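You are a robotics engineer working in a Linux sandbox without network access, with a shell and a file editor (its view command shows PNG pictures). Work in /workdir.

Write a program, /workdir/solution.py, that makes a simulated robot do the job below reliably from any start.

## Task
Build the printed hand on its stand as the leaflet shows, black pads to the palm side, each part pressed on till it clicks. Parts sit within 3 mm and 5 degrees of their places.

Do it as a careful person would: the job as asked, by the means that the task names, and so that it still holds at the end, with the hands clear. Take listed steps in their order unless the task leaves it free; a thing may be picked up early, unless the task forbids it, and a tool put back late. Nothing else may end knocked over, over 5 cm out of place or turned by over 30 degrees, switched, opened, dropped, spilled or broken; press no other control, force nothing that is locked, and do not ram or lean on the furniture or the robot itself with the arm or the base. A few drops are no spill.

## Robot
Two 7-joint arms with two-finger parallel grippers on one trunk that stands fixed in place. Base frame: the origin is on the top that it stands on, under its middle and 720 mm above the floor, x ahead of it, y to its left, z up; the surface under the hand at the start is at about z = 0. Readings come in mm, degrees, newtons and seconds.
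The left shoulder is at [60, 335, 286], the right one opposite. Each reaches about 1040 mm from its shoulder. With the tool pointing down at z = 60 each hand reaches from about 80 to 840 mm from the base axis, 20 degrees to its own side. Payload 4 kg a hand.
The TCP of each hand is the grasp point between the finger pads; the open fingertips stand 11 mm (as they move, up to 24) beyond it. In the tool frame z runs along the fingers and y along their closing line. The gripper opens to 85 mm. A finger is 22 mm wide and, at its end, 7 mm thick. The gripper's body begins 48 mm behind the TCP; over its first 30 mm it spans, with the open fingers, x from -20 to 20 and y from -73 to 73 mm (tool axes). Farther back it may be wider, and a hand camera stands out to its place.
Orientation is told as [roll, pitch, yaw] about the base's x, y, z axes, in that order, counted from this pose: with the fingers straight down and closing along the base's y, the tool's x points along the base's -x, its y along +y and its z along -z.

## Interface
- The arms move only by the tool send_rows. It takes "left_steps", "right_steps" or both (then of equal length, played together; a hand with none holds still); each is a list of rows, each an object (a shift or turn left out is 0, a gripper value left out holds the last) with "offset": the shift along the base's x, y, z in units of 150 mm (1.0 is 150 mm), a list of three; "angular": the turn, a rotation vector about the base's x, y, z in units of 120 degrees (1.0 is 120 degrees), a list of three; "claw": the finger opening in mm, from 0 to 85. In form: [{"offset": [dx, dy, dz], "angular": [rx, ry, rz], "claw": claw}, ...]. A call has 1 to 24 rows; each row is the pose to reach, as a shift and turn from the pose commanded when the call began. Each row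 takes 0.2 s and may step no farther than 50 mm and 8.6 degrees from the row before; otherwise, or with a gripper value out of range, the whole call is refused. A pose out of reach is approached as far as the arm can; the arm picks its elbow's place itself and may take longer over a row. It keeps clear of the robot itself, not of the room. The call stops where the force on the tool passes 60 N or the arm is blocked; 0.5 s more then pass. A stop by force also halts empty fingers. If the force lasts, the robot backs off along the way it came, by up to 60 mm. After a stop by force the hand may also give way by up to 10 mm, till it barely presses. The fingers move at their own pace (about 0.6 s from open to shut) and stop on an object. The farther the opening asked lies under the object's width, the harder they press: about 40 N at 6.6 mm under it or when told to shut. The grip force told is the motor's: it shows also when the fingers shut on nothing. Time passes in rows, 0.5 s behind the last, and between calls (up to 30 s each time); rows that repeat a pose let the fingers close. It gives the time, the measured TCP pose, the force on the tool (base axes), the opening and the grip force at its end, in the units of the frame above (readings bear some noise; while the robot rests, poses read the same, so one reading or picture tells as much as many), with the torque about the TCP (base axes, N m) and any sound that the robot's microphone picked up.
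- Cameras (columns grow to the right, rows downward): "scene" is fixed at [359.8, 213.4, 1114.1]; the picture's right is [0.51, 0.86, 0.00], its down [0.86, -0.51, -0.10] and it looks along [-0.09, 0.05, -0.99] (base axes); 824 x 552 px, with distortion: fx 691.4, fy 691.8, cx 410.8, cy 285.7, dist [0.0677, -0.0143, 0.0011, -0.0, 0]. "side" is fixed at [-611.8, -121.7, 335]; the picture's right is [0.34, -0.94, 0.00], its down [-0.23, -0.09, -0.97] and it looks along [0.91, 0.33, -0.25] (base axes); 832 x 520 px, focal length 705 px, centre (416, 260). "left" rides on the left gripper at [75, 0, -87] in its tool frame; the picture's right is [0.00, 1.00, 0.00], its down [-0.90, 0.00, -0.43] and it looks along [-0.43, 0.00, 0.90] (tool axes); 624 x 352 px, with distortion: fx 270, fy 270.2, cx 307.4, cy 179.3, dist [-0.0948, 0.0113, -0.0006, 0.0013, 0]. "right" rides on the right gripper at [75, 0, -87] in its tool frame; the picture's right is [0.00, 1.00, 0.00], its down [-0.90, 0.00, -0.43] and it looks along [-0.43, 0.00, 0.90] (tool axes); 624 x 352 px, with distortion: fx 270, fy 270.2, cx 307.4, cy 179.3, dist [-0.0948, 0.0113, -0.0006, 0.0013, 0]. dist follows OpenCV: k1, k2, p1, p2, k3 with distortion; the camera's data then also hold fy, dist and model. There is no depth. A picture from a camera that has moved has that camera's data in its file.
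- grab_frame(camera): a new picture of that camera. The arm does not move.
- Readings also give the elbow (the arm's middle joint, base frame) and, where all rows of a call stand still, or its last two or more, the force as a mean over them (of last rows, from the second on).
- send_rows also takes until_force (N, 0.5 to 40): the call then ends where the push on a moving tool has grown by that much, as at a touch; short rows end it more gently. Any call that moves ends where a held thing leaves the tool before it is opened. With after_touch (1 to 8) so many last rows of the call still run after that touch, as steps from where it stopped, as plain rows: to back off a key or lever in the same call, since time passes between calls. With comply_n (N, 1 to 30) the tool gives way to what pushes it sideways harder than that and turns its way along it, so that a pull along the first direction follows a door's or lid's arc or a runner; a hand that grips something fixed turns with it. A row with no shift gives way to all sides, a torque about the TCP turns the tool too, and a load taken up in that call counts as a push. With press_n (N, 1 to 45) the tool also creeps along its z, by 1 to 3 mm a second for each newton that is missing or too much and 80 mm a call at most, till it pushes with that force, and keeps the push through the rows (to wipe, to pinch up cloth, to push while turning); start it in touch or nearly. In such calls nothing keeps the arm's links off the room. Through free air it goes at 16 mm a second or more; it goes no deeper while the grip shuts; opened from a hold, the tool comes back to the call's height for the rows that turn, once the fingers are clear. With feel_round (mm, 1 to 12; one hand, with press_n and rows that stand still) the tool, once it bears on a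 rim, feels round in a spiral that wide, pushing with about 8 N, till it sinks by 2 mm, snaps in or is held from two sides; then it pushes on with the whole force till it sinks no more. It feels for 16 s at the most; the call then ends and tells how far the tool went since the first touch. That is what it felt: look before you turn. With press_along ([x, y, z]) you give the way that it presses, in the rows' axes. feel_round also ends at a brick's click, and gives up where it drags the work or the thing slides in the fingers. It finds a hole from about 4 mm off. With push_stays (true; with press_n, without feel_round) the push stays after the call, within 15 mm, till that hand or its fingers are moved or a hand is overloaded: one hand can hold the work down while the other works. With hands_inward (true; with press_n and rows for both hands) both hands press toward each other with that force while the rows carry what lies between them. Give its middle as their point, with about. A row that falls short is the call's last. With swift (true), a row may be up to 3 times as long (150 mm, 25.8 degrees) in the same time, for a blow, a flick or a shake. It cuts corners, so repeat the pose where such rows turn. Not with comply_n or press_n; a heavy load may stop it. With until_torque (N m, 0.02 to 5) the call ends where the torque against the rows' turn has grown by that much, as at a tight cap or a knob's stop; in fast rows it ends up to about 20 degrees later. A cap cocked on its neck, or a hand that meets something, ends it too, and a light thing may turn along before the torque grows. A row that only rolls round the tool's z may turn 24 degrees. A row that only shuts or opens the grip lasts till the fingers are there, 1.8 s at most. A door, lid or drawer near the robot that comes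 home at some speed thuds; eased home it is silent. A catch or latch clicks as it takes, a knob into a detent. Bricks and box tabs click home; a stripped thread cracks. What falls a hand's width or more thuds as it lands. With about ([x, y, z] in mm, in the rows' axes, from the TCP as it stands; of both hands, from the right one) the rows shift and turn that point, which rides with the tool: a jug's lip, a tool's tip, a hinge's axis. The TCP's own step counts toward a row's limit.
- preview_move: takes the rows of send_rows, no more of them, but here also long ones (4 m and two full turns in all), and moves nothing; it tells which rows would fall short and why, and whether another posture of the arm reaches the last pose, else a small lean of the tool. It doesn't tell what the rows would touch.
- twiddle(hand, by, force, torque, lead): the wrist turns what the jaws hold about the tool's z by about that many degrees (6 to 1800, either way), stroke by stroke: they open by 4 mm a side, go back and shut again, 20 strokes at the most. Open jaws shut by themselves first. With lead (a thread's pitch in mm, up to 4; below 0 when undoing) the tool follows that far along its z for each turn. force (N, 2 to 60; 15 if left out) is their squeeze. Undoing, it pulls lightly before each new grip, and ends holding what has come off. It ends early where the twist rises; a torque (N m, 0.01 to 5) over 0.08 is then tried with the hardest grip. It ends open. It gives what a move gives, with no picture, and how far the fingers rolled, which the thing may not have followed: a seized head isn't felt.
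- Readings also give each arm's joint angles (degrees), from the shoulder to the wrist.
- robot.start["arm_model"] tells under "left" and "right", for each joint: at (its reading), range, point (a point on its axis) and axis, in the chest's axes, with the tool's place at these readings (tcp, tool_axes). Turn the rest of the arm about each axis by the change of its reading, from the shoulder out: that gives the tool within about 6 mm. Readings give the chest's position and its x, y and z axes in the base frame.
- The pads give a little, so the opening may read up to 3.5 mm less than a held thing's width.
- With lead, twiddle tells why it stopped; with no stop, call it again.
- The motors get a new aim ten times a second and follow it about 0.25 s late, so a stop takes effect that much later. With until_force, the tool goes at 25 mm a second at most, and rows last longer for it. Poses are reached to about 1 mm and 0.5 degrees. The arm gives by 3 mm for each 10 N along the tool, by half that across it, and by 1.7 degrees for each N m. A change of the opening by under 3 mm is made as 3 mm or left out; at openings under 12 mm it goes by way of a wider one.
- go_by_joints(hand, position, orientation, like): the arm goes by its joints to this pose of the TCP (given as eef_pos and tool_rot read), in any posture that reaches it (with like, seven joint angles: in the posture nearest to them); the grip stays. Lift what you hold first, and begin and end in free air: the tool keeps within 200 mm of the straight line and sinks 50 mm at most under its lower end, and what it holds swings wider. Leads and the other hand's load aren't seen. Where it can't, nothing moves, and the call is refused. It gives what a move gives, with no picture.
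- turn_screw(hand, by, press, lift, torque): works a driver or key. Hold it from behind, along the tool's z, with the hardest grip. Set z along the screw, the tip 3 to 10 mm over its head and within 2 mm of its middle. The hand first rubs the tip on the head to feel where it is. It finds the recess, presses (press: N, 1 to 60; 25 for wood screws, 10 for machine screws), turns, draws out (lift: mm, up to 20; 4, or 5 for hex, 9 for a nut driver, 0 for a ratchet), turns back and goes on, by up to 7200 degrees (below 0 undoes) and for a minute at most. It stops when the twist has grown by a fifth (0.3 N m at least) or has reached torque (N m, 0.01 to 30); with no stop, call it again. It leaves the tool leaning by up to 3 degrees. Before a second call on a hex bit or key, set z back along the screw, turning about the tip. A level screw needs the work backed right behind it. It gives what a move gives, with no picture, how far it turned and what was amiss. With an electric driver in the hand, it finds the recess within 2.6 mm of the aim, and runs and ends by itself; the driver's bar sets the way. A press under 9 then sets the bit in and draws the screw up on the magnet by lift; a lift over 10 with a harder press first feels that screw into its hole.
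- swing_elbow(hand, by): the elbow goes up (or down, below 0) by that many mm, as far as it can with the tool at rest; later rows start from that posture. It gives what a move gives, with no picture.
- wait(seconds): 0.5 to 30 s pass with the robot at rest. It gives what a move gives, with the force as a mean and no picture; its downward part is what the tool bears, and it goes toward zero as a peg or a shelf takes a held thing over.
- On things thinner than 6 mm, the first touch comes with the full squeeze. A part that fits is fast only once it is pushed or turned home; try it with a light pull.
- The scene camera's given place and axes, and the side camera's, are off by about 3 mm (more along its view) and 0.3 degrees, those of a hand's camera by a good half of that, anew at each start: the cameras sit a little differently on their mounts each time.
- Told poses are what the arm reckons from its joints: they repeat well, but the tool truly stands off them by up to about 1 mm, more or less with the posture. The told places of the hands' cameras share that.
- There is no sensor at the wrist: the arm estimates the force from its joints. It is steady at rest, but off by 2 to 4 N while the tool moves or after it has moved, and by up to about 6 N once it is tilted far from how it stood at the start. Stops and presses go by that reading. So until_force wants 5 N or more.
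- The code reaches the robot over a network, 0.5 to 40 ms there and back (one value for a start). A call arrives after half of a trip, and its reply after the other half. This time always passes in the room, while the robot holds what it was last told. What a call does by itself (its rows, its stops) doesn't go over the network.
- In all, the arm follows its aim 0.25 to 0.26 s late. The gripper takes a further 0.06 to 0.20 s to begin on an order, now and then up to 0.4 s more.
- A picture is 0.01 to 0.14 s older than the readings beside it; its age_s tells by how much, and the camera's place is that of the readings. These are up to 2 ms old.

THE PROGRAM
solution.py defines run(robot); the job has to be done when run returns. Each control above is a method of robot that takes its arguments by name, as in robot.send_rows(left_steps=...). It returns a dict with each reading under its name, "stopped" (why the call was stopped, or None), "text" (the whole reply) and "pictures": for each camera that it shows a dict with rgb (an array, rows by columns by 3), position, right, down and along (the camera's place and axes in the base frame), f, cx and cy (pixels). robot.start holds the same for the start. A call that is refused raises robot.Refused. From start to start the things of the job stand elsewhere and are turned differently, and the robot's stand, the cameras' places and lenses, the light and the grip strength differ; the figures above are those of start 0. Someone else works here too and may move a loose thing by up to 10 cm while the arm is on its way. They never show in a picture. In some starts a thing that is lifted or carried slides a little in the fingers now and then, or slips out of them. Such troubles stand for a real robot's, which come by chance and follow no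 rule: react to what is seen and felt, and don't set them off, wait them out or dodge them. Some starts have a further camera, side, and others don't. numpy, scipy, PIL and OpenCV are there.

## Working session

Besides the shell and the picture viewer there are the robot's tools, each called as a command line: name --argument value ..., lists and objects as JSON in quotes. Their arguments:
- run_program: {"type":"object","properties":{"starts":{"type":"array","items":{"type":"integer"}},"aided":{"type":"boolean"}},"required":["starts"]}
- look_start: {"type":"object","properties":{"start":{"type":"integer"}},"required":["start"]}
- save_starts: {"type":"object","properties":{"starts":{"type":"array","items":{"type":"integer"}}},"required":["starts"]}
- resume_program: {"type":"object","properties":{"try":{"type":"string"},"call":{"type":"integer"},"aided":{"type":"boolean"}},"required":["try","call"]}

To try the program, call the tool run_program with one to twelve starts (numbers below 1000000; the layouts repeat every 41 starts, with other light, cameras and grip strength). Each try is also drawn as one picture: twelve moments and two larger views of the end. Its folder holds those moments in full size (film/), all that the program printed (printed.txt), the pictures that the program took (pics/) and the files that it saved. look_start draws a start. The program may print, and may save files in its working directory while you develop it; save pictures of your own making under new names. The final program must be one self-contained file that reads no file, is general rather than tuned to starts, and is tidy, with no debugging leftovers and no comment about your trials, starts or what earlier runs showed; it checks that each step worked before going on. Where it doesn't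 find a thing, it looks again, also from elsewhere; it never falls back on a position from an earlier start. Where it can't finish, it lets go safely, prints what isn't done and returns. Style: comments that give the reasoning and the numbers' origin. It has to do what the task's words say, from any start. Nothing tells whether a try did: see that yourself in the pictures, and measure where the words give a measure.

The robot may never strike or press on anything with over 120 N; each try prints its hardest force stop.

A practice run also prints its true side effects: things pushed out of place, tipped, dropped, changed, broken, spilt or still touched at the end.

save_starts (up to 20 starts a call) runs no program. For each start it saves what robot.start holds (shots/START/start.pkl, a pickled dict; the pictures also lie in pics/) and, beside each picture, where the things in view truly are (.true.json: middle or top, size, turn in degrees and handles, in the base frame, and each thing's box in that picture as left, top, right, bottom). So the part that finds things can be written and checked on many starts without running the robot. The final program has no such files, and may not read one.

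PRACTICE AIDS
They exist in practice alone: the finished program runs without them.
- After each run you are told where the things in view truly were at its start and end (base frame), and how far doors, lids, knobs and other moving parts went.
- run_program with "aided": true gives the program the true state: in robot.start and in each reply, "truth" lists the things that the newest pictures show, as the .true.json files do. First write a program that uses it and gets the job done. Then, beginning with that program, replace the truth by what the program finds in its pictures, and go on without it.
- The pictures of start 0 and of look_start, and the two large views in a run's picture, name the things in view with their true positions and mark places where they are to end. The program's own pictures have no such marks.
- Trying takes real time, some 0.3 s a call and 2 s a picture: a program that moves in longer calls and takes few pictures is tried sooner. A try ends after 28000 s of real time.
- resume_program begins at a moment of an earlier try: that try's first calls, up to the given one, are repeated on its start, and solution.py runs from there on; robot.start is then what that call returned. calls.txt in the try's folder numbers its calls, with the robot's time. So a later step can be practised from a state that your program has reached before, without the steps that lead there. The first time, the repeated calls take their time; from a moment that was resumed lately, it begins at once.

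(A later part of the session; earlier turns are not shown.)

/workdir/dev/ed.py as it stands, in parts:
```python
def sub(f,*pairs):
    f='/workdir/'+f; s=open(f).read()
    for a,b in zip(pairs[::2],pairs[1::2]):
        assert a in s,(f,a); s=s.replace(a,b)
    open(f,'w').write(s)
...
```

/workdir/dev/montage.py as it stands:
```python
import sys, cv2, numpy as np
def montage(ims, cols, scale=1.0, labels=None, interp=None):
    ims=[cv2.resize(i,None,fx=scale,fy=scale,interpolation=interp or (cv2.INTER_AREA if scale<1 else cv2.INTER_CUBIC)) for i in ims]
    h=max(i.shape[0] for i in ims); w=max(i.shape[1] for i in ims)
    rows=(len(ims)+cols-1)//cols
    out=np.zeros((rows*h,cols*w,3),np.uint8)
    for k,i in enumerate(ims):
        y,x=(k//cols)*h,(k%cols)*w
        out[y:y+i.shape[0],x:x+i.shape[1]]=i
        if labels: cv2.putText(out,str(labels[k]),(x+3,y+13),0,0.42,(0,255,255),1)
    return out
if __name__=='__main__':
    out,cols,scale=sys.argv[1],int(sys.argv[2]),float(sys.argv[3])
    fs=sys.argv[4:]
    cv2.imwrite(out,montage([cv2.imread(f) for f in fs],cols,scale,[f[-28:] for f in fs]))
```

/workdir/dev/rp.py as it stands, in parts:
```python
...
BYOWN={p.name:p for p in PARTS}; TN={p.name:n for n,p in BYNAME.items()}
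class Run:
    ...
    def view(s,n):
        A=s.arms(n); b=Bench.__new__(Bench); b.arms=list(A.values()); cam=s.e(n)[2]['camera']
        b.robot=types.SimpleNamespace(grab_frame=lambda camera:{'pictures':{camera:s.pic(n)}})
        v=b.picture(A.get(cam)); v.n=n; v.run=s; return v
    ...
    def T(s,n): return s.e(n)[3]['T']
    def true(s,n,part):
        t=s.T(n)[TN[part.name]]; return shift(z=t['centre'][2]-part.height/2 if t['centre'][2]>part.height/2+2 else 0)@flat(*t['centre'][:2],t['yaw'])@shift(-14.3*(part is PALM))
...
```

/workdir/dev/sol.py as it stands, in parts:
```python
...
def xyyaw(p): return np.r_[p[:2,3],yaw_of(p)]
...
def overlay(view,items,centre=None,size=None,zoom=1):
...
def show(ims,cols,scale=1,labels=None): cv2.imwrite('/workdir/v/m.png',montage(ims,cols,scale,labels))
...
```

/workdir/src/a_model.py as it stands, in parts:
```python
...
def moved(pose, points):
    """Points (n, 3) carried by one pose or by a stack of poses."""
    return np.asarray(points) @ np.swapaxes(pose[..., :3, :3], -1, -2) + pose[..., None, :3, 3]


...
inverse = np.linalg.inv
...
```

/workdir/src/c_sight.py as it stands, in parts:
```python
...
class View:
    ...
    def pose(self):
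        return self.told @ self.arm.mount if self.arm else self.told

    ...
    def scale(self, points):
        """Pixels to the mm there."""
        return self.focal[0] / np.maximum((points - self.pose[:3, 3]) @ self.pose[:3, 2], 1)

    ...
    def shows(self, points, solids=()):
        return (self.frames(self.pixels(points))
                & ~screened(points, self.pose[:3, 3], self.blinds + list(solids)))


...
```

```bash
cd /workdir && cat src/f_job.py; cat dev/rp.py; cat dev/hook.py; cat dev/f.sh
```

```text
# ------------------------------------------------------------------------ job

TRIES = 8       # at one part; a stop on the bench takes one, and so does each setback


class Job:
    """The work itself, each step checked before the next."""

    def __init__(self, robot):
        self.bench = Bench(robot)
        self.plan = Planner(self.bench)
        self.lens = {arm: View(robot.start["pictures"][arm.side], finger_solids(arm.pose, WIDE), arm)
                     for arm in self.bench.arms}
        self.busy = None        # the arm that is away from its rest
        self.looks = 0

    # Getting about.

    def rest(self, arm):
        if not self.travel(arm, self.plan.rests[arm][0]):
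            raise Setback(f"the {arm.side} arm finds no way to its rest")
        self.busy = None

    def travel(self, arm, goal, opening=None):
        """Takes the hand to the goal, its fingers as narrow as may be; tells if there was a way."""
        if self.busy not in (arm, None):
            self.rest(self.busy)
        if opening and opening < arm.opening - 3:
            arm.fingers(opening)
        route = self.plan.route(arm, goal, self.plan.obstacles(arm, resting=False))
        if route is None:
            return False
        self.busy = arm
        try:
            for pose, joints in route:
                arm.swing(pose, joints)
        except self.bench.robot.Refused:
            return False
        if opening and opening > arm.opening + 3:
            arm.fingers(opening)
        return True

    # Finding things.

    def get_bearings(self):
        """Finds the stand and the leaflet, and with them where the arms may go."""
        bench = self.bench
        views = [bench.picture()] + [bench.picture(arm) for arm in bench.arms]
        # At 350 mm the fingers are well above the leaflet, the tallest thing on the bench. An
        # arm may hide the stand, so they draw in and then part till it shows.
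        for change in ((0, 0), (0, -120), (20, 0)):
            for arm in bench.arms:
                polar = arm.polar(arm.aim[None])
                polar[0, :3] = np.maximum(polar[0, :3] + (change[0] * np.sign(arm.base[1]), change[1], 0),
                                          (-180, 260, 350))
                arm.move(arm.line(arm.unpolar(polar)[0]), WIDE)
            views += [bench.picture(arm) for arm in [None] + bench.arms]
            bench.stand = next((pose for pose in map(find_stand, views[-6:]) if pose is not None), None)
            if bench.stand is not None:
                break
        else:
            raise Setback("the stand isn't to be seen")
        bench.leaflet = find_leaflet(views, bench.stand, trunk_solids(0)).pose
        for arm in bench.arms:
            self.plan.choose_rest(arm)
        # The arm that is farther out goes first, so that the other needn't pass it.
        for arm in sorted(bench.arms, key=lambda arm: -arm.aim[1, 3] * np.sign(arm.base[1])):
            self.rest(arm)
        views.append(bench.picture())
        bench.leaflet = find_leaflet(views, bench.stand, trunk_solids(0)).pose
        for view in views[::-1]:
            bench.take_in(view)
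        for arm in bench.arms:
            self.calibrate(arm, views)

    def calibrate(self, arm, earlier):
        """Views of the stand from four sides tell how the camera sits, and where the stand is."""
        bench, views = self.bench, []
        headings = sorted(range(0, 360, 90), key=lambda yaw: arm.polar((bench.stand @ flat(yaw=yaw) @ DOWN)[None])[0, 3])
        # The first, high view makes sure of what stands round about before the hand goes low.
        for heading, height in zip(headings[:1] + headings, (300, 85, 125, 85, 125)):
            changes = corners((0, -30, 30, -70), (0, -35, 35), (0, 40))
            changes = np.array([(*change, yaw) for change in changes for yaw in (0, -25, 25, -45, 45)])
            changes = changes[np.argsort(np.abs(changes).sum(1))]
            tools = np.array([bench.stand @ flat(yaw=heading + yaw) @ shift(x + 10, y, height + z) @ DOWN
                              for x, y, z, yaw in changes])
            tools = tools[self.plan.room(arm, tools, WIDE, self.plan.obstacles(arm)) > 12]
            if any(self.travel(arm, tool, WIDE) for tool in tools[:3]):
                views.append(bench.picture(arm))
                if len(views) == 1:
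                    earlier.append(views[0])
                    bench.leaflet = find_leaflet(earlier, bench.stand, trunk_solids(0)).pose
                    bench.take_in(views[0])
        solids = [solid for thing in bench.things for solid in thing.solids(1)]
        # The mounts are off by some 2 mm (more along the view) and 0.2 degrees.
        best = fit(views, "white", STAND, bench.stand, (8, 8, 0.7, 0.1, 0.1, 2), (16, 9, 5, 3, 2, 2),
                   solids, (2, 2, 3, 0.2, 0.2, 0.25))
        if best.missed > 0.5:
            raise Setback("the stand doesn't show clearly")
        arm.mount = arm.mount @ best.mount
        arm.stand = shift(z=best.pose[2, 3]) @ flat(*best.pose[:2, 3], yaw_of(best.pose))
        bench.stand = flat(*best.pose[:2, 3], yaw_of(best.pose))
        for view in views[1:]:
            bench.take_in(view)

    def look_from_best(self, spots, worth):
        # Till the palm is found, the fingers stay above its height.
        known = not self.bench.loose("white") or any(t.part is PALM for t in self.bench.things)
        for arm, tool in self.plan.best_views(self.lens, spots, worth, 85 if known else 130, self.busy)[:6]:
            if self.travel(arm, tool, WIDE):
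                self.bench.look(arm)
                return True
        return False

    def inspect(self, things):
        """Looks at the things from where their sides show that haven't been seen yet."""
        headings = np.exp(1j * np.radians(range(0, 360, 30)))

        def shown(thing, eyes):
            away = np.reshape(eyes, (-1, 3)) - thing.middle()
            square = unit(away)[:, :2] @ np.array([headings.real, headings.imag])
            return np.clip(square, 0, 0.65) * np.minimum(220 / length(away), 1)[:, None] ** 2

        def worth(eyes):
            return np.transpose([np.maximum(shown(thing, eyes) - 0.9 * shown(thing, thing.eyes).max(0, initial=0),
                                            0).sum(1) for thing in things])

        return self.look_from_best([(thing.extent(), self.bench.solids(1, [thing])) for thing in things], worth)

    def search(self):
        """Looks at as much as it can of the bench that is still unseen, the nearer part first."""
        bench = self.bench
        points = bench.unseen[distance(bench.unseen, bench.solids(0)) > 10]
        far = sum(length(points - pose[:3, 3]) for pose in (bench.stand, (self.busy or bench.arms[0]).aim))
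        points = points[np.argsort(far + self.plan.chance.uniform(0, 300, len(points)))]
        spots = [(point + corners((-15, 15), (-15, 15), [0]), bench.solids(0)) for point in points[:25]]
        if spots and not self.look_from_best(spots, lambda eyes: length(eyes[:, None] - points[:25]) < 450):
            bench.unseen = points[25:]

    def survey(self, part):
        """Looks round till the part is known for sure; at first, till all of them are."""
        bench = self.bench
        for turn in range(48):
            if turn % 24 == 0:      # the second time round, only the hand cameras count
                bench.unseen = bench.grid(40, 15, 20)
            if turn == 0:
                bench.look()
            wanted = PARTS if self.looks < 24 and not bench.built else [part]
            colours = {each.colour for each in wanted if not bench.find(each)}
            if not colours:
                return bench.find(part)
            self.looks += 1
            doubtful = [thing for thing in bench.things
                        if not thing.sure and thing.colour in colours and len(thing.eyes) < 12]
            if not (doubtful and turn % 8 < 7 and self.inspect(doubtful)):
                self.search()
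        bench.things = [thing for thing in bench.things if thing.colour != part.colour]
        raise Setback(f"the {part.name} isn't to be found")

    # Handling parts.

    def recheck(self, arm, thing):
        """Measures the thing from close by; someone may have moved it meanwhile."""
        view = self.bench.picture(arm)
        best = fit([view], thing.colour, thing.part.pieces, thing.pose, on_ground(thing.pose, 2, 4),
                   (7, 4, 2), self.bench.solids(0, [thing]))
        if best.missed > 0.6:
            self.bench.things.remove(thing)
            self.bench.take_in(view)
            raise Setback(f"the {thing.part.name} isn't where it was")
        thing.pose = best.pose

    def lift(self, thing, way):
        """Takes the thing; tells False, with nothing touched, if no route leads to it."""
        arm, part = way.arm, thing.part
        if not self.travel(arm, backed_off(thing.pose @ way.grip.tool), way.opening):
            return False
        self.recheck(arm, thing)
        try:
            if arm.touch(thing.pose @ way.grip.tool, 10):
                self.bench.things.remove(thing)
                raise Setback(f"the fingers met something on their way to the {part.name}")
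            self.recheck(arm, thing)
            if length((thing.pose @ way.grip.tool - arm.pose)[:3, 3]) > 1.2:
                arm.move(arm.line(thing.pose @ way.grip.tool, step=5))
            self.bench.things.remove(thing)
            arm.fingers(0)
            # The pads give by up to 3.5 mm; across its corners a link is 4 mm wider.
            if not part.width - 4 < arm.opening < part.width + (6 if way.grip.skew else 2):
                arm.fingers(way.opening)
                raise Setback(f"the fingers didn't close squarely on the {part.name}")
            # The jaws centre and square the part; only its place along them stays as it was.
            arm.held, arm.hold = part, inverse(way.grip.tool)
            arm.hold[[0, 2], 3] = (inverse(arm.pose) @ thing.pose)[[0, 2], 3]
        finally:
            arm.move(arm.line(backed_off(arm.aim), step=14))
        return True

    def measure_hold(self, arm):
        """Finds out whether the part has slid in the fingers, and to where."""
        if not arm.holding():
            raise Setback(f"the {arm.held.name} has slipped out")
        pose = find_held(self.bench.picture(arm), arm.held, arm.pose, arm.hold)
        if pose is not None:
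            arm.hold = inverse(arm.pose) @ pose

    def carry(self, arm, pose):
        """Brings the held part to the pose and measures it in the fingers there."""
        if not self.travel(arm, pose @ inverse(arm.hold)):
            raise Setback(f"no clear way for the {arm.held.name}")
        self.measure_hold(arm)

    def let_go(self, arm, opening):
        arm.fingers(opening)
        arm.held = None
        arm.move(arm.line(backed_off(arm.aim), step=14))

    def set_down(self, arm, pose, opening):
        part = arm.held
        self.carry(arm, backed_off(pose @ inverse(arm.hold)) @ arm.hold)
        if not arm.touch(shift(z=8) @ pose @ inverse(arm.hold), 8):
            arm.touch(shift(z=-6) @ pose @ inverse(arm.hold), 6, step=2)
        self.bench.things.append(Thing(part.colour, pose, part))
        self.let_go(arm, opening)
        self.bench.look(arm)

    def press_on(self, arm):
        """Sets the held part on its peg and pushes till it clicks."""
        part = arm.held
        seat = arm.stand @ part.seat

        def tool(height):
            return shift(z=height) @ seat @ inverse(arm.hold)

        def height():
            return (arm.pose @ arm.hold - seat)[2, 3]

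        self.carry(arm, shift(z=part.hover) @ seat)
        arm.move(arm.line(tool(part.hover - 3)))
        arm.sounds.clear()
        if not arm.touch(tool(part.socket + 6), 8):
            for _ in range(3):
                if length((arm.pose - tool(0))[:2, 3]) > 0.6:
                    arm.move([tool(part.socket + 6)])
            arm.touch(tool(-4), 6)
        # The peg's chamfer takes up 1.5 mm; farther off, the part comes to rest on its top.
        if part.socket / 2 < height() < part.socket + 5:
            arm.press(20, 1, feel_round=5)
        for force in (28, 36):      # push fits take up to 24 N
            if not arm.clicked() and height() < part.socket - 3:
                arm.press(force, 2.4)
        # With no click heard, a light pull tells whether it is fast, and else frees it.
        if not arm.clicked() and not arm.touch(shift(z=8) @ arm.aim, 8, step=1):
            arm.move(arm.line(tool(part.hover), step=10))
            raise Setback(f"the {part.name} didn't click")
        self.bench.built.append(part)
        self.let_go(arm, part.width + 12)

    def move_aside(self, thing, ways, keep_off=None):
        """Stands the thing on a free spot; tells whether there was a way to do that."""
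        for way, pose in self.plan.stopovers(thing, ways, keep_off):
            if self.plan.can_carry(thing, way, backed_off(pose @ way.grip.tool)) and self.lift(thing, way):
                self.set_down(way.arm, pose, way.opening)
                return True
        return False

    def add(self, part):
        """One go at the part: presses it on, or else moves it, or what hems it in, to that end."""
        thing = self.survey(part)
        ways = self.plan.ways_to_lift(thing)
        for way in self.plan.direct_ways(thing, ways, self.busy)[:4]:
            goal = shift(z=part.hover) @ way.arm.stand @ part.seat @ way.grip.tool
            if self.plan.can_carry(thing, way, goal) and self.lift(thing, way):
                self.press_on(way.arm)
                return
        nearest = sorted(self.bench.things, key=lambda other: length(other.middle() - thing.middle()))
        for other in nearest[:4]:
            if other.sure and self.move_aside(other, self.plan.ways_to_lift(other),
                                              None if other is thing else thing.middle()):
                return
        self.bench.things.remove(thing)
        raise Setback(f"the {part.name} can't be gripped where it is")

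    def empty_hands(self):
        """Stands what a hand still holds on the bench, where it can be looked at afresh."""
        for arm in self.bench.arms:
            if arm.held:
                arm.fingers(0)
            if not arm.holding():
                arm.held = None
                continue
            way = Way(0, arm, Grip(inverse(arm.hold), 0, 0, False), arm.held.width + 17)
            thing = Thing(arm.held.colour, arm.pose @ arm.hold, arm.held)
            for _, pose in self.plan.stopovers(thing, [way]):
                if self.travel(arm, backed_off(pose @ way.grip.tool)):
                    self.set_down(arm, pose, way.opening)
                    break
            else:
                arm.touch(shift(z=-arm.aim[2, 3]) @ arm.aim, 6)
                self.let_go(arm, way.opening)

    def work(self):
        self.get_bearings()
        for part in PARTS:
            for _ in range(TRIES):
                try:
                    self.empty_hands()
                    self.add(part)
                except Setback as setback:
                    print(f"Setback: {setback}.")
                if part in self.bench.built:
                    break
            else:
                raise Setback(f"the {part.name} isn't on after {TRIES} tries")

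    def withdraw(self):
        self.empty_hands()
        if self.busy:
            self.rest(self.busy)


def run(robot):
    job = Job(robot)
    for stage in (job.work, job.withdraw):
        try:
            stage()
        except (Setback, robot.Refused) as trouble:
            print(f"Stopped: {trouble}.")
    left = [part.name for part in PARTS if part not in job.bench.built]
    print("Not pressed on: " + ", ".join(left) + "." if left else "The hand is built.")
# replay helpers: views of a logged run
from sol import *
import os,types
BYOWN={p.name:p for p in PARTS}; TN={p.name:n for n,p in BYNAME.items()}
class Run:
    def __init__(s,name):
        s.dir=glob.glob(f'/workdir/runs/*{name}')[-1] if not os.path.isdir(name) else name; s.name=os.path.basename(s.dir).replace('start','')
        s.log=pickle.load(open(s.dir+'/log.pkl','rb')); s.start=pickle.load(open(s.dir+'/start.pkl','rb'))
        s.files=[f for f in sorted(glob.glob(s.dir+'/pics/*.png')) if not os.path.basename(f).startswith('000')]
        s.grabs=[e for e in s.log if e[1]=='grab_frame']; assert len(s.files)==len(s.grabs),(len(s.files),len(s.grabs))
        s.file={e[0]:f for e,f in zip(s.grabs,s.files)}
        s.last=[e for e in s.log if e[5]][-1][5]
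    def e(s,n): return s.log[n-1]
    def pic(s,n): return dict(s.e(n)[3]['cam'],rgb=cv2.imread(s.file[n])[...,::-1])
    def arms(s,n):
        out={}
        rd=next((e[3] for e in s.log[:n][::-1] if isinstance(e[3],dict) and 'left_eef_pos' in e[3]),s.start)
        for side in('left','right'):
            a=Arm(s,side); a.read(rd); st=s.e(n)[5][side]
            a.pose,a.hold,a.held,a.opening=st[0],st[3],BYOWN.get(st[4]),st[5]; a.mount,a.stand=s.last[side][1:3]; out[side]=a
        return out
    def view(s,n):
        A=s.arms(n); b=Bench.__new__(Bench); b.arms=list(A.values()); cam=s.e(n)[2]['camera']
        b.robot=types.SimpleNamespace(grab_frame=lambda camera:{'pictures':{camera:s.pic(n)}})
        v=b.picture(A.get(cam)); v.n=n; v.run=s; return v
    def tagged(s,*tags): return [e[0] for e in s.grabs if e[4] in tags]
    def T(s,n): return s.e(n)[3]['T']
    def true(s,n,part):
        t=s.T(n)[TN[part.name]]; return shift(z=t['centre'][2]-part.height/2 if t['centre'][2]>part.height/2+2 else 0)@flat(*t['centre'][:2],t['yaw'])@shift(-14.3*(part is PALM))
def runs(*pats): return [Run(d) for p in pats for d in sorted(glob.glob(f'/workdir/runs/{p}')) if os.path.exists(d+'/log.pkl')]
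def bench_of(r):
    b=Bench(r); A=r.arms(len(r.log)); b.arms=list(A.values())
    for a in b.arms: a.held=None
    st=A['right'].stand; b.stand=flat(*st[:2,3],yaw_of(st)); t=r.T(r.grabs[-1][0])['leaflet']; b.leaflet=flat(*t['centre'][:2],t['yaw']); return b
def terr(r,n,t):
    P=r.true(n,t.part); return np.r_[(t.pose-P)[:2,3],wrap(yaw_of(t.pose)-yaw_of(P))]
# ---- development hook
import pickle, sys, time, traceback
np.set_printoptions(suppress=True,precision=1,linewidth=200)
_TN={'palm':'white palm','thumb link':'red thumb link','thumb tip':'red thumb tip'}
class _Spy:
    def __init__(s,r):
        s._r=r; s.start=r.start; s.Refused=r.Refused; s.n=0; s.log=[]; s.T={}; s.tag=''; s.clock=0; s._note(r.start); s.extra={}
    def _note(s,r):
        for t in r.get('truth') or []: s.T[t['name']]=t
        s.clock=r.get('clock',s.clock)
    def __getattr__(s,name):
        f=getattr(s._r,name)
        def call(**k):
            s.n+=1
            try: r=f(**k)
            except s.Refused as e:
                _p('REFUSED',name,e,k if name=='go_by_joints' else ''); s.log.append((s.n,name,k,str(e),s.tag,{})); raise
            s._note(r); c={a:b for a,b in r.items() if a not in('pictures','text')}; c['T']=dict(s.T)
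            if name=='grab_frame': c['cam']={a:b for a,b in r['pictures'][k['camera']].items() if a!='rgb'}
            s.log.append((s.n,name,k,c,s.tag,{a.side:(a.pose,a.mount,a.stand,a.hold,a.held and a.held.name,a.opening) for a in _J.bench.arms}))
            odd={a:b for a,b in c.items() if b is not None and not a.startswith(('left_','right_','chest','clock','truth','stopped in','T','cam','taken','left joints','right joints'))}
            if odd and 'as much as' not in str(odd): _p('  reply',name,str(odd).replace('; the commanded pose is now the measured one','')[:230])
            return r
        return call
def _p(*a): print(f'[{_S.n} {_S.clock:.0f}]',*a,file=_out,flush=True)
def _err(part,pose):
    t=_S.T.get(_TN.get(part.name,part.name))
    if not t: return ''
    c=moved(pose,[(14.3*(part is PALM),0,part.height/2)])[0]
    return f"err{(c-t['centre'])@pose[:3,:3]} yaw{wrap(yaw_of(pose)-t['yaw']):.0f} tilt{np.degrees(np.arccos(min(1,pose[2,2]))):.0f}/{t['tilt']}"
def _wrap(cls,name,after):
    f=getattr(cls,name)
    def g(self,*a,**k):
        old=_S.tag; _S.tag=name
        try: r=f(self,*a,**k)
        except Setback as e:
            if name in('add','get_bearings','empty_hands'): _p('SETBACK',e)
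            raise
        finally: _S.tag=old
        m=after(self,r,*a)
        if m: _p(name,m)
        return r
    setattr(cls,name,g)
def _six(p): return np.r_[p[:3,3],spin_of(p)]
_fit=fit
def fit(*a,**k):
    global _F
    _F=_fit(*a,**k); return _F
def _things(j): return ' '.join(t.colour[0]+(str(t.part.step) if t.part else '')+'?%d,%d'%tuple(t.pose[:2,3]) for t in j.bench.things if not t.sure)+f' sure {sum(t.sure for t in j.bench.things)}+{len(j.bench.built)}'
def _surv(j,r,part):
    if part is PALM:
        for t in j.bench.things:
            if t.sure: _p('   ',t.part.name,_err(t.part,t.pose),len(t.eyes))
    return part.name+' '+_things(j)
_wrap(Job,'calibrate',lambda j,r,arm,*a:f"{arm.side} mount {_six(arm.mount).round(2).tolist()} stand {_six(arm.stand).round(2).tolist()} leaflet {_six(inverse(flat(*_S.T['leaflet']['centre'][:2],_S.T['leaflet']['yaw']))@j.bench.leaflet) if 'leaflet' in _S.T else ''} {_things(j)}")
_wrap(Job,'survey',_surv)
_wrap(Job,'inspect',lambda j,r,*a:f'{r} {j.busy and j.busy.side} '+_things(j))
_wrap(Job,'search',lambda j,r,*a:f'{r} {len(j.bench.unseen)} '+_things(j))
_wrap(Job,'recheck',lambda j,r,arm,t:f'{_err(t.part,t.pose)} {_F[2]:.2f}')
_wrap(Job,'measure_hold',lambda j,r,arm:f'{_err(arm.held,arm.pose@arm.hold)} {_M[0]:.2f}/{_M[1]} change {_six(inverse(_S.log[-1][5][arm.side][3])@arm.hold)[[0,2,4]]} w{arm.opening}')
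_wrap(Job,'lift',lambda j,r,t,w:f'{r} {t.part.name} {w.arm.side} lean{w.grip.lean} skew{w.grip.skew} open{w.opening} cost{w.cost:.0f} w{w.arm.opening}')
_wrap(Job,'set_down',lambda j,r,*a:_things(j))
_wrap(Job,'press_on',lambda j,r,arm:f'{j.bench.built[-1].name} {_err(j.bench.built[-1],arm.stand@j.bench.built[-1].seat)}')
_wrap(Job,'add',lambda *a:None); _wrap(Job,'empty_hands',lambda *a:None)
def _at(a,r,*x):
    if a.held and _S.tag=='press_on' and r is not False: return f"{str(r)[-5:] if len(str(r))<9 else 'FEEL'} at {(inverse(a.stand@a.held.seat)@a.pose@a.hold)[:3,3]} F{_S.log[-1][3][a.side+'_wrist_force']}"
_wrap(Arm,'touch',_at); _wrap(Arm,'press',_at)
_run=run
def run(robot):
    global _S,_J,_out,Job
    _out=open('out.txt','w'); _S=_Spy(robot); _J=Job(_S); t=time.time()
    try:
        Job=lambda r:_J; _run(_S)
    except BaseException as e: traceback.print_exc(file=_out); print('CRASH',repr(e))
    print('built',len(_J.bench.built),'clock',_S.clock,'real',round(time.time()-t),'cpu',round(time.process_time()))
    pickle.dump(_S.log,open('log.pkl','wb')); pickle.dump({k:v for k,v in robot.start.items()},open('start.pkl','wb')); _out.close()
#!/bin/bash
# f.sh run from to [width]
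awk -v a=$2 -v b=$3 '{n=substr($1,2)+0} n>=a&&n<=b' /workdir/runs/$1/out.txt | grep -v "'heard': 'snap'}$" | cut -c1-${4:-135}
```

```bash
cd /workdir && export OMP_NUM_THREADS=1 OPENBLAS_NUM_THREADS=1; cat dev/sol.py | head -70; dev/f.sh 015_start26 0 175 | grep -v "^\[[0-9]* [0-9]*\]     " | tail -50
```

```text
import sys,glob,json,pickle,time
sys.path.insert(0,'/workdir/dev')
for _f in sorted(glob.glob('/workdir/src/*.py')): exec(compile(open(_f).read(),_f,'exec'))
from montage import montage
from lay import truth
np.set_printoptions(suppress=True,precision=2,linewidth=190)
def start(s): return pickle.load(open(f'/workdir/shots/{s}/start.pkl','rb'))
def xyyaw(p): return np.r_[p[:2,3],yaw_of(p)]
def six(p): return np.r_[p[:3,3],spin_of(p)]
def overlay(view,items,centre=None,size=None,zoom=1):
    im=np.clip(view.rgb[...,::-1],0,255).astype(np.uint8); o=np.zeros(2)
    if centre is not None:
        c=view.pixels([centre])[0]; o=np.round(c)-size//2
        im=cv2.warpAffine(im,np.float32([[1,0,-o[0]],[0,1,-o[1]]]),(size,size))
    im=cv2.resize(im,None,fx=zoom,fy=zoom,interpolation=cv2.INTER_CUBIC)
    for pieces,pose,col in items:
        pts,n,sg=rim(view,view.pose,pieces,pose)
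        if not len(pts): continue
        P=moved(pose,pts)
        for p,ok in zip((view.pixels(P)-o+.5)*zoom-.5,view.shows(P)):
            x,y=np.round(p).astype(int)
            if ok and 0<=x<im.shape[1] and 0<=y<im.shape[0]: im[y:y+1+(zoom<2),x:x+1+(zoom<2)]=col
    return im
def show(ims,cols,scale=1,labels=None): cv2.imwrite('/workdir/v/m.png',montage(ims,cols,scale,labels))
BYNAME={{'palm':'white palm','thumb link':'red thumb link','thumb tip':'red thumb tip'}.get(p.name,p.name):p for p in PARTS}
def tpose(t): return shift(z=t['foot_top_z'][0] if 'foot_top_z' in t else 0)@flat(*t['centre'][:2],t['yaw'])@shift(-14.3*('palm' in t['name']))
[55 190] inspect True right b6?11,-249 b?169,77 y6?217,327 g5?530,381 r4?-57,-124 w2?265,479 sure 8+0
[58 197] inspect True left b6?11,-249 b?169,77 y6?217,327 r4?-57,-124 w2?265,479 sure 9+0
[60 200] inspect True left b6?11,-249 b?169,77 y6?217,327 r4?-57,-124 w2?266,482 sure 9+0
[62 205] inspect True left b6?11,-249 b?169,77 y6?217,327 r4?-57,-124 w2?264,481 sure 9+0
[64 207] inspect True left b6?11,-249 b?169,77 y6?217,327 r4?-57,-124 sure 10+0
[66 212] inspect True left b6?11,-249 b?169,77 y6?217,327 r4?-57,-124 sure 10+0
[70 227] inspect True right b6?12,-249 b?169,77 y6?217,327 r4?-57,-123 sure 10+0
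[72 232] search None 251 b6?12,-249 b?169,77 y6?217,327 r4?-57,-123 y7?-96,16 sure 10+0
[74 236] inspect True right b?169,77 y6?217,327 y7?-96,16 sure 12+0
[77 240] inspect True right b?169,77 y6?217,327 sure 13+0
[82 253] inspect True right b?169,77 y6?217,328 sure 13+0
[85 264] inspect True left b?169,77 sure 14+0
[85 264] inspect False left b?169,77 sure 14+0
[87 268] search None 239 b?169,77 sure 14+0
[87 268] inspect False left b?169,77 sure 14+0
[89 271] search None 237 b?169,77 sure 14+0
[89 271] inspect False left b?169,77 sure 14+0
[93 282] search None 232 b?169,77 sure 14+0
[95 285] search None 230 b?169,77 sure 14+0
[95 285] survey palm b?169,77 sure 14+0
[101 300] recheck err[0.4 0.  0. ] yaw-0 tilt0/0 0.16
[103 303] recheck err[ 0.  -0.3  0. ] yaw-0 tilt0/0 0.49
[105 305] lift True palm left lean0 skew0 open43 cost2 w26.0
[108 311] measure_hold err[ 0.1 -0.7 -0.9] yaw-0 tilt1/0 0.17/1 change [ 1.8 -0.8 -0.7] w26.0
[111 315] touch True at [ 0.3 -0.8  0.6] F[-0.3, -0.1, 0.2]
[112 318] press None at [ 0.1 -0.8 -0.9] F[-3.6, 5.3, 26.8]
[114 321] press_on palm err[ 0.5  0.9 -0.1] yaw-0 tilt0/0
[115 321] survey thumb link b?169,77 sure 13+1
[118 325] recheck err[ 0.2 -0.   0. ] yaw1 tilt0/0 0.15
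[120 328] recheck err[ 0.2 -0.   0. ] yaw-1 tilt0/0 0.13
[122 330] lift True thumb link left lean0 skew0 open36.0 cost3 w18.3
[125 334] measure_hold err[ 0.9 -0.1 -0.5] yaw1 tilt0/1 0.29/1 change [ 0.2 -0.6 -0.1] w18.3
[128 338] touch True at [0.5 0.  0.6] F[0.4, -0.5, 1.8]
[129 341] press None at [ 0.5  0.1 -0.5] F[-2.8, 3.9, 26.1]
[131 344] press_on thumb link err[ 0.4  0.7 -0.1] yaw-0 tilt0/0
[132 344] survey thumb tip b?169,77 sure 12+2
[138 369] SETBACK the thumb tip isn't where it was
[143 378] inspect True right b?169,77 r4?1,-109 sure 11+2
[146 386] inspect True right b?169,77 sure 12+2
[146 386] survey thumb tip b?169,77 sure 12+2
[152 404] recheck err[-0.1  0.1 -0.5] yaw-1 tilt0/0 0.14
[154 407] recheck err[ 0.  -0.4 -0.5] yaw-1 tilt0/0 0.12
[156 409] lift True thumb tip left lean0 skew0 open36.0 cost0 w18.8
[159 412] measure_hold err[-0.  -0.4  0.5] yaw-1 tilt0/0 0.28/1 change [-0.   0.8 -0. ] w18.8
[164 419] set_down b?169,77 r4?202,-21 sure 11+2
[168 426] inspect True left b?169,77 sure 12+2
[168 426] survey thumb tip b?169,77 sure 12+2
[171 430] recheck err[-0.   0.1 -0.5] yaw0 tilt0/0 0.16
[173 432] recheck err[-0.3 -0.1 -0.5] yaw0 tilt0/0 0.10
[175 435] lift True thumb tip left lean0 skew0 open36.0 cost3 w18.8
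```

```bash
cd /workdir && ls runs/015_start26 runs/015_start26/film | head -40; cat runs/015_start26/printed.txt | head -20
```

```text
runs/015_start26:
calls.txt
film
film.png
log.pkl
out.txt
pics
printed.txt
solution.py
start.pkl

runs/015_start26/film:
00_0s.png
01_97s.png
02_225s.png
03_389s.png
04_649s.png
05_887s.png
06_1298s.png
07_1680s.png
08_2081s.png
09_2355s.png
10_2655s.png
11_2994s.png
Setback: the thumb tip isn't where it was.
Setback: the long blue link isn't to be found.
Setback: the long blue link isn't to be found.
Setback: the long blue link isn't to be found.
Setback: the right arm finds no way to its rest.
Setback: the long blue link isn't to be found.
Setback: the long blue link isn't to be found.
Setback: the right arm finds no way to its rest.
Setback: the long blue link isn't to be found.
Stopped: the long blue link isn't on after 8 tries.
Not pressed on: long blue link, short yellow link, short orange link, short green link, short blue link, yellow fingertip, orange fingertip, green fingertip, blue fingertip.
built 6 clock 2993.7 real 4044 cpu 719
```

```bash
cd /workdir && export OMP_NUM_THREADS=1 OPENBLAS_NUM_THREADS=1; cat > dev/t1.py <<'E'
from rp import *
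r=Run('015_start26'); part=BYOWN['long blue link']
ims=[];labs=[]
for n in r.file:
    if n>200: break
    v=r.view(n); P=r.true(n,part); m=moved(P,[part.middle])
    if v.shows(m)[0] and (m[0]-v.pose[:3,3])@v.pose[:3,2]>0 and v.scale(m[0])>0.55:
        ims.append(overlay(v,[],m[0],110,2)); labs.append(str(n))
print(labs, r.T(200)[TN[part.name]], xyyaw(inverse(r.last['left'][2])@r.true(200,part)))
show(ims[:24],6,1,labs[:24])
E
cd dev && python t1.py
```

```text
['1', '6', '11', '13', '15', '17', '19', '21', '25', '27', '29', '31', '33', '34', '39', '42', '44', '62', '64', '82', '85', '87', '115', '125', '132', '139', '165', '168', '177', '184', '200'] {'name': 'long blue link', 'centre': [165.0, 81.0, 26.0], 'size': [19.0, 19.0, 52.0], 'yaw': -34.0, 'tilt': 0, 'foot_top_z': [0.0, 52.0]} [ 76.04  -7.71 101.26]
```

View /workdir/v/m.png

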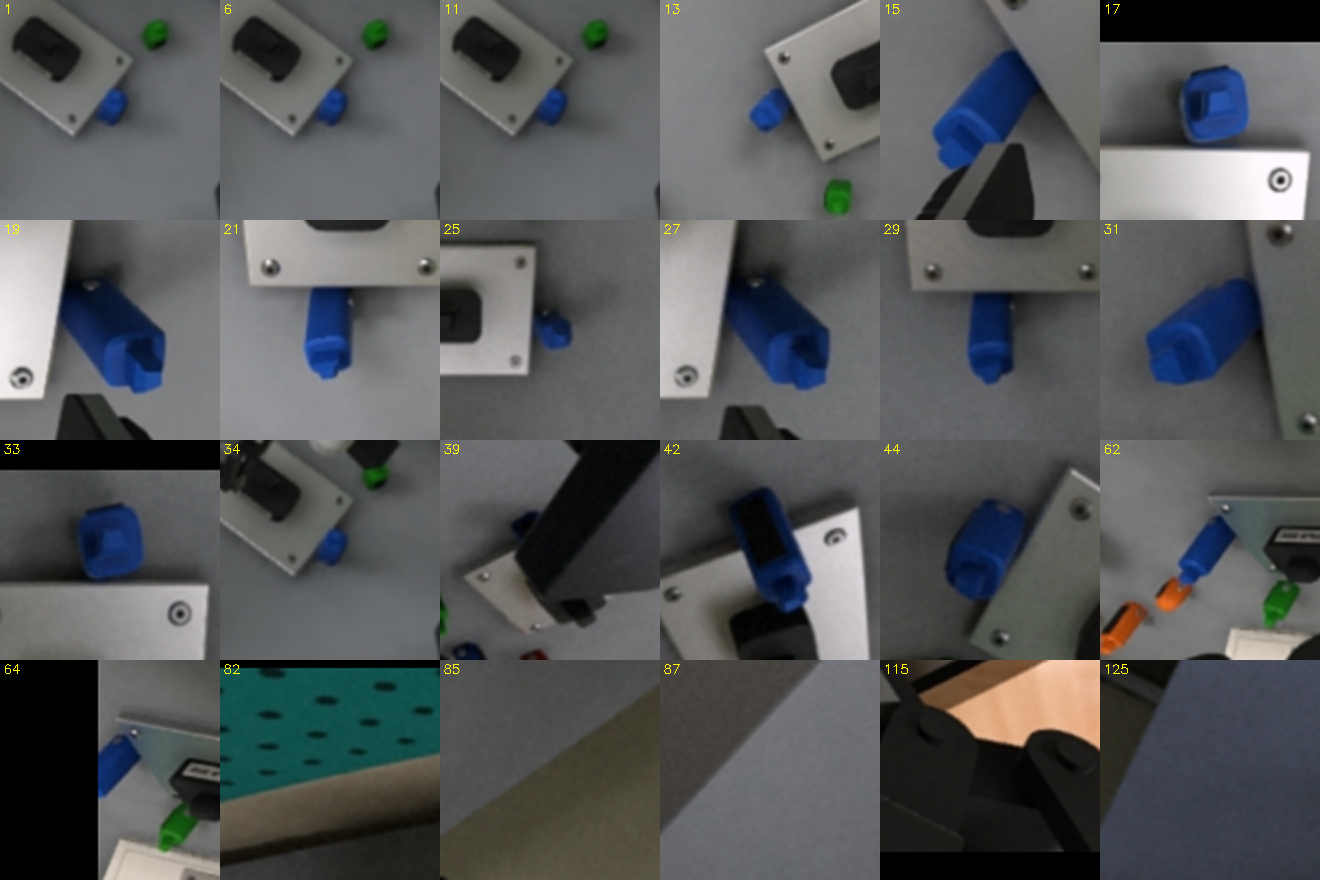

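```bash
cd /workdir && export OMP_NUM_THREADS=1 OPENBLAS_NUM_THREADS=1; ls runs/015_start26/pics/*.png | wc -l; ls runs/015_start26/pics/*.png | sed -n '30,42p' | xargs -n1 basename | tr '\n' ' '; python - <<'E'
import sys; sys.path.insert(0,'dev')
from ed import *
sub('dev/rp.py',"sorted(glob.glob(s.dir+'/pics/*.png'))","sorted(glob.glob(s.dir+'/pics/*.png'),key=lambda f:int(os.path.basename(f).split('_')[0]))")
E
cat dev/ed.py; cd dev; sed -i 's/show(ims\[:24\],6,1,labs\[:24\])/show(ims[-18:],6,1,labs[-18:])/' t1.py; python t1.py
```

```text
354
068_right.png 072_right.png 075_left.png 078_left.png 080_left.png 082_left.png 085_left.png 090_right.png 092_right.png 094_right.png 098_right.png 1003_right.png 1007_right.png def sub(f,*pairs):
    f='/workdir/'+f; s=open(f).read()
    for a,b in zip(pairs[::2],pairs[1::2]):
        assert a in s,(f,a); s=s.replace(a,b)
    open(f,'w').write(s)
def cut(f,a,b,new):
    f='/workdir/'+f; s=open(f).read(); i=s.index(a); j=s.index(b,i) if b else len(s)
    open(f,'w').write(s[:i]+new+s[j:])
['1', '6', '11', '13', '15', '17', '19', '21', '25', '27', '29', '31', '33', '34', '39', '42', '44', '62', '64', '82', '85', '87', '115', '125', '132', '139', '165', '168', '177', '184', '200'] {'name': 'long blue link', 'centre': [165.0, 81.0, 26.0], 'size': [19.0, 19.0, 52.0], 'yaw': -34.0, 'tilt': 0, 'foot_top_z': [0.0, 52.0]} [ 76.04  -7.71 101.26]
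```

View /workdir/v/m.png

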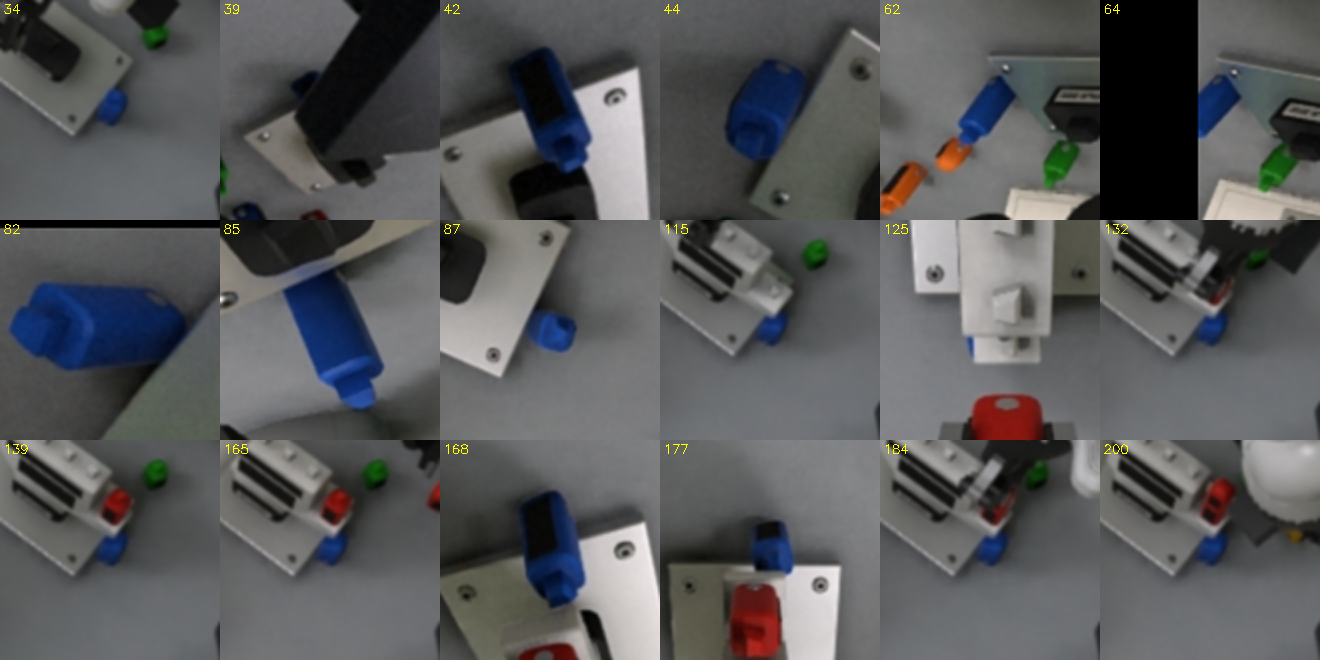

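```bash
cd /workdir && for s in 33 0 12 14 9; do echo == $s; grep -n "SETBACK\|pop\|thud" runs/015_start$s/out.txt | cut -d: -f2- | cut -c1-130 | head -14; done
```

```text
== 33
[290 665] SETBACK the short orange link isn't where it was
[452 952] SETBACK the blue fingertip isn't where it was
[466 980] SETBACK the blue fingertip isn't where it was
[482 1012] SETBACK the blue fingertip isn't where it was
[498 1054] SETBACK the blue fingertip isn't where it was
[513 1086] SETBACK the blue fingertip isn't where it was
== 0
[159 347]   reply go_by_joints {'stopped': 'stopped (right hand): the held thing left the tool', 'heard': 'thud', 'stopped (right 
[159 347] SETBACK stopped (right hand): the held thing left the tool; the commanded pose is now the measured one
[228 455] SETBACK stopped (right hand): the held thing left the tool; the commanded pose is now the measured one
[310 600]   reply go_by_joints {'stopped': 'stopped (left hand): the held thing left the tool', 'heard': 'thud', 'stopped (left ha
[310 600] SETBACK stopped (left hand): the held thing left the tool; the commanded pose is now the measured one
[386 730] SETBACK the short blue link can't be gripped where it is
[398 752] SETBACK the short blue link can't be gripped where it is
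== 12
[104 260] SETBACK the thumb tip isn't where it was
[227 510]   reply go_by_joints {'stopped': 'stopped (left hand): the held thing left the tool', 'heard': 'thud', 'stopped (left ha
[227 510] SETBACK stopped (left hand): the held thing left the tool; the commanded pose is now the measured one
[246 552] SETBACK the fingers didn't close squarely on the short orange link
[260 586] SETBACK the short orange link isn't where it was
[279 620] SETBACK the fingers didn't close squarely on the short orange link
[295 659] SETBACK the short orange link isn't where it was
[312 688] SETBACK the fingers didn't close squarely on the short orange link
[334 732] SETBACK the fingers didn't close squarely on the short orange link
[352 767] SETBACK the fingers didn't close squarely on the short orange link
== 14
[310 614]   reply go_by_joints {'stopped': 'stopped (right hand): the held thing left the tool', 'heard': 'thud, thud', 'stopped (
[310 614] SETBACK stopped (right hand): the held thing left the tool; the commanded pose is now the measured one
[363 744] SETBACK the fingers didn't close squarely on the short green link
[419 880] SETBACK the fingers didn't close squarely on the short green link
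[444 940] SETBACK the fingers didn't close squarely on the short green link
[505 1109] SETBACK the right arm finds no way to its rest
[578 1393] SETBACK the fingers didn't close squarely on the short green link
[692 1690] SETBACK the fingers didn't close squarely on the short green link
[803 1988] SETBACK the short green link isn't to be found
== 9
[349 690]   reply send_rows {'heard': 'pop, pop, thud'}
[349 690] SETBACK the orange fingertip didn't click
[353 699]   reply send_rows {'heard': 'thud'}
[412 809] SETBACK the orange fingertip can't be gripped where it is
[418 819] SETBACK the orange fingertip can't be gripped where it is
[458 893] SETBACK the orange fingertip can't be gripped where it is
[465 908] SETBACK the orange fingertip can't be gripped where it is
```

```bash
cd /workdir && export OMP_NUM_THREADS=1 OPENBLAS_NUM_THREADS=1; cat > dev/t1.py <<'E'
from rp import *
ims=[];labs=[]
for nm,pn,n0,n1 in (('015_start0','short blue link',311,400),('015_start12','short orange link',228,260),('015_start14','short green link',311,364),('015_start9','orange fingertip',354,420)):
    r=Run(nm); part=BYOWN[pn]; c=[]
    for n in r.file:
        if not n0<=n<=n1: continue
        v=r.view(n); t=r.T(n1)[TN[pn]]; m=np.array([t['centre']])
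        if v.shows(m)[0] and v.arm: c.append((v.scale(m[0]),n,overlay(v,[],m[0],130,2)))
    c.sort(key=lambda x:-x[0]); print(nm,t)
    for _,n,im in c[:5]: ims.append(im); labs.append(nm[9:]+':'+str(n))
show(ims,5,1,labs)
E
cd dev && python t1.py; cd ..; dev/f.sh 015_start0 310 400 | tail -30
```

```text
015_start0 {'name': 'short blue link', 'centre': [208.0, 19.0, 9.0], 'size': [19.0, 19.0, 38.0], 'yaw': -153.0, 'tilt': 91, 'foot_top_z': [-1.0, 19.0]}
015_start12 {'name': 'short orange link', 'centre': [395.0, -87.0, 11.0], 'size': [19.0, 19.0, 35.0], 'yaw': -48.0, 'tilt': 92, 'foot_top_z': [-3.0, 24.0]}
015_start14 {'name': 'short green link', 'centre': [85.0, 20.0, 11.0], 'size': [19.0, 19.0, 36.0], 'yaw': -42.0, 'tilt': 91, 'foot_top_z': [-3.0, 24.0]}
015_start9 {'name': 'orange fingertip', 'centre': [223.0, 462.0, 9.0], 'size': [19.0, 19.0, 25.0], 'yaw': 167.0, 'tilt': 90, 'foot_top_z': [0.0, 19.0]}
[324 630] recheck err[-0.4 -0.9 -0.5] yaw1 tilt0/0 0.13
[326 633] recheck err[ 0.5 -0.8 -0.5] yaw0 tilt0/0 0.19
[328 636] lift True orange fingertip right lean-15 skew0 open36.0 cost15 w18.4
[331 638] measure_hold err[ 0.4 -1.5 -0. ] yaw-1 tilt0/0 0.18/1 change [-0.3  0.3 -0. ] w18.4
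[336 644] set_down o7?149,174 sure 4+10
[337 644] survey short blue link o7?149,174 sure 4+10
[343 668] recheck err[ 0.7  0.2 -0.5] yaw2 tilt0/0 0.22
[345 671] recheck err[ 1.4  0.3 -0.5] yaw1 tilt0/0 0.12
[347 674] lift True yellow fingertip left lean0 skew0 open36.0 cost42 w18.4
[350 676] measure_hold err[ 1.6  0.1 -0.6] yaw0 tilt0/0 0.20/1 change [-0.5 -4.3 -0.1] w18.4
[355 682] set_down o7?149,174 y7?98,-123 sure 3+10
[356 682] survey short blue link o7?149,174 y7?98,-123 sure 3+10
[360 696] recheck err[0.4 0.8 0. ] yaw9 tilt0/0 0.39
[362 699] recheck err[0.2 0.5 0. ] yaw3 tilt0/0 0.32
[364 701] lift True blue fingertip left lean0 skew0 open36.0 cost0 w18.8
[366 702] measure_hold err[-0.  -0.5  1.5] yaw2 tilt0/1 0.25/1 change [ 0.5  1.2 -0. ] w18.8
[371 709] set_down o7?149,174 y7?98,-123 b7?496,272 sure 2+10
[372 709] survey short blue link o7?149,174 y7?98,-123 b7?496,272 sure 2+10
[374 717] recheck err[ 0.2  0.3 -0.5] yaw-1 tilt0/0 0.23
[376 720] recheck err[ 0.3  0.1 -0.5] yaw0 tilt0/0 0.22
[378 723] lift True green fingertip left lean0 skew0 open36.0 cost0 w18.4
[380 724] measure_hold err[1.  0.2 0.6] yaw-0 tilt0/1 0.35/1 change [ 0.3  0.3 -0.1] w18.4
[385 730] set_down o7?149,174 y7?98,-123 b7?496,272 g7?373,346 sure 1+10
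[386 730] survey short blue link o7?149,174 y7?98,-123 b7?496,272 g7?373,346 sure 1+10
[386 730] SETBACK the short blue link can't be gripped where it is
[391 740] inspect True left o7?149,174 y7?98,-123 b7?496,271 g7?373,346 b?204,21 sure 0+10
[395 748] inspect True left o7?149,174 y7?98,-123 b7?496,271 g7?373,346 b6?201,35 sure 0+10
[398 752] inspect True left o7?149,174 y7?98,-123 b7?496,271 g7?373,346 sure 1+10
[398 752] survey short blue link o7?149,174 y7?98,-123 b7?496,271 g7?373,346 sure 1+10
[398 752] SETBACK the short blue link can't be gripped where it is
```

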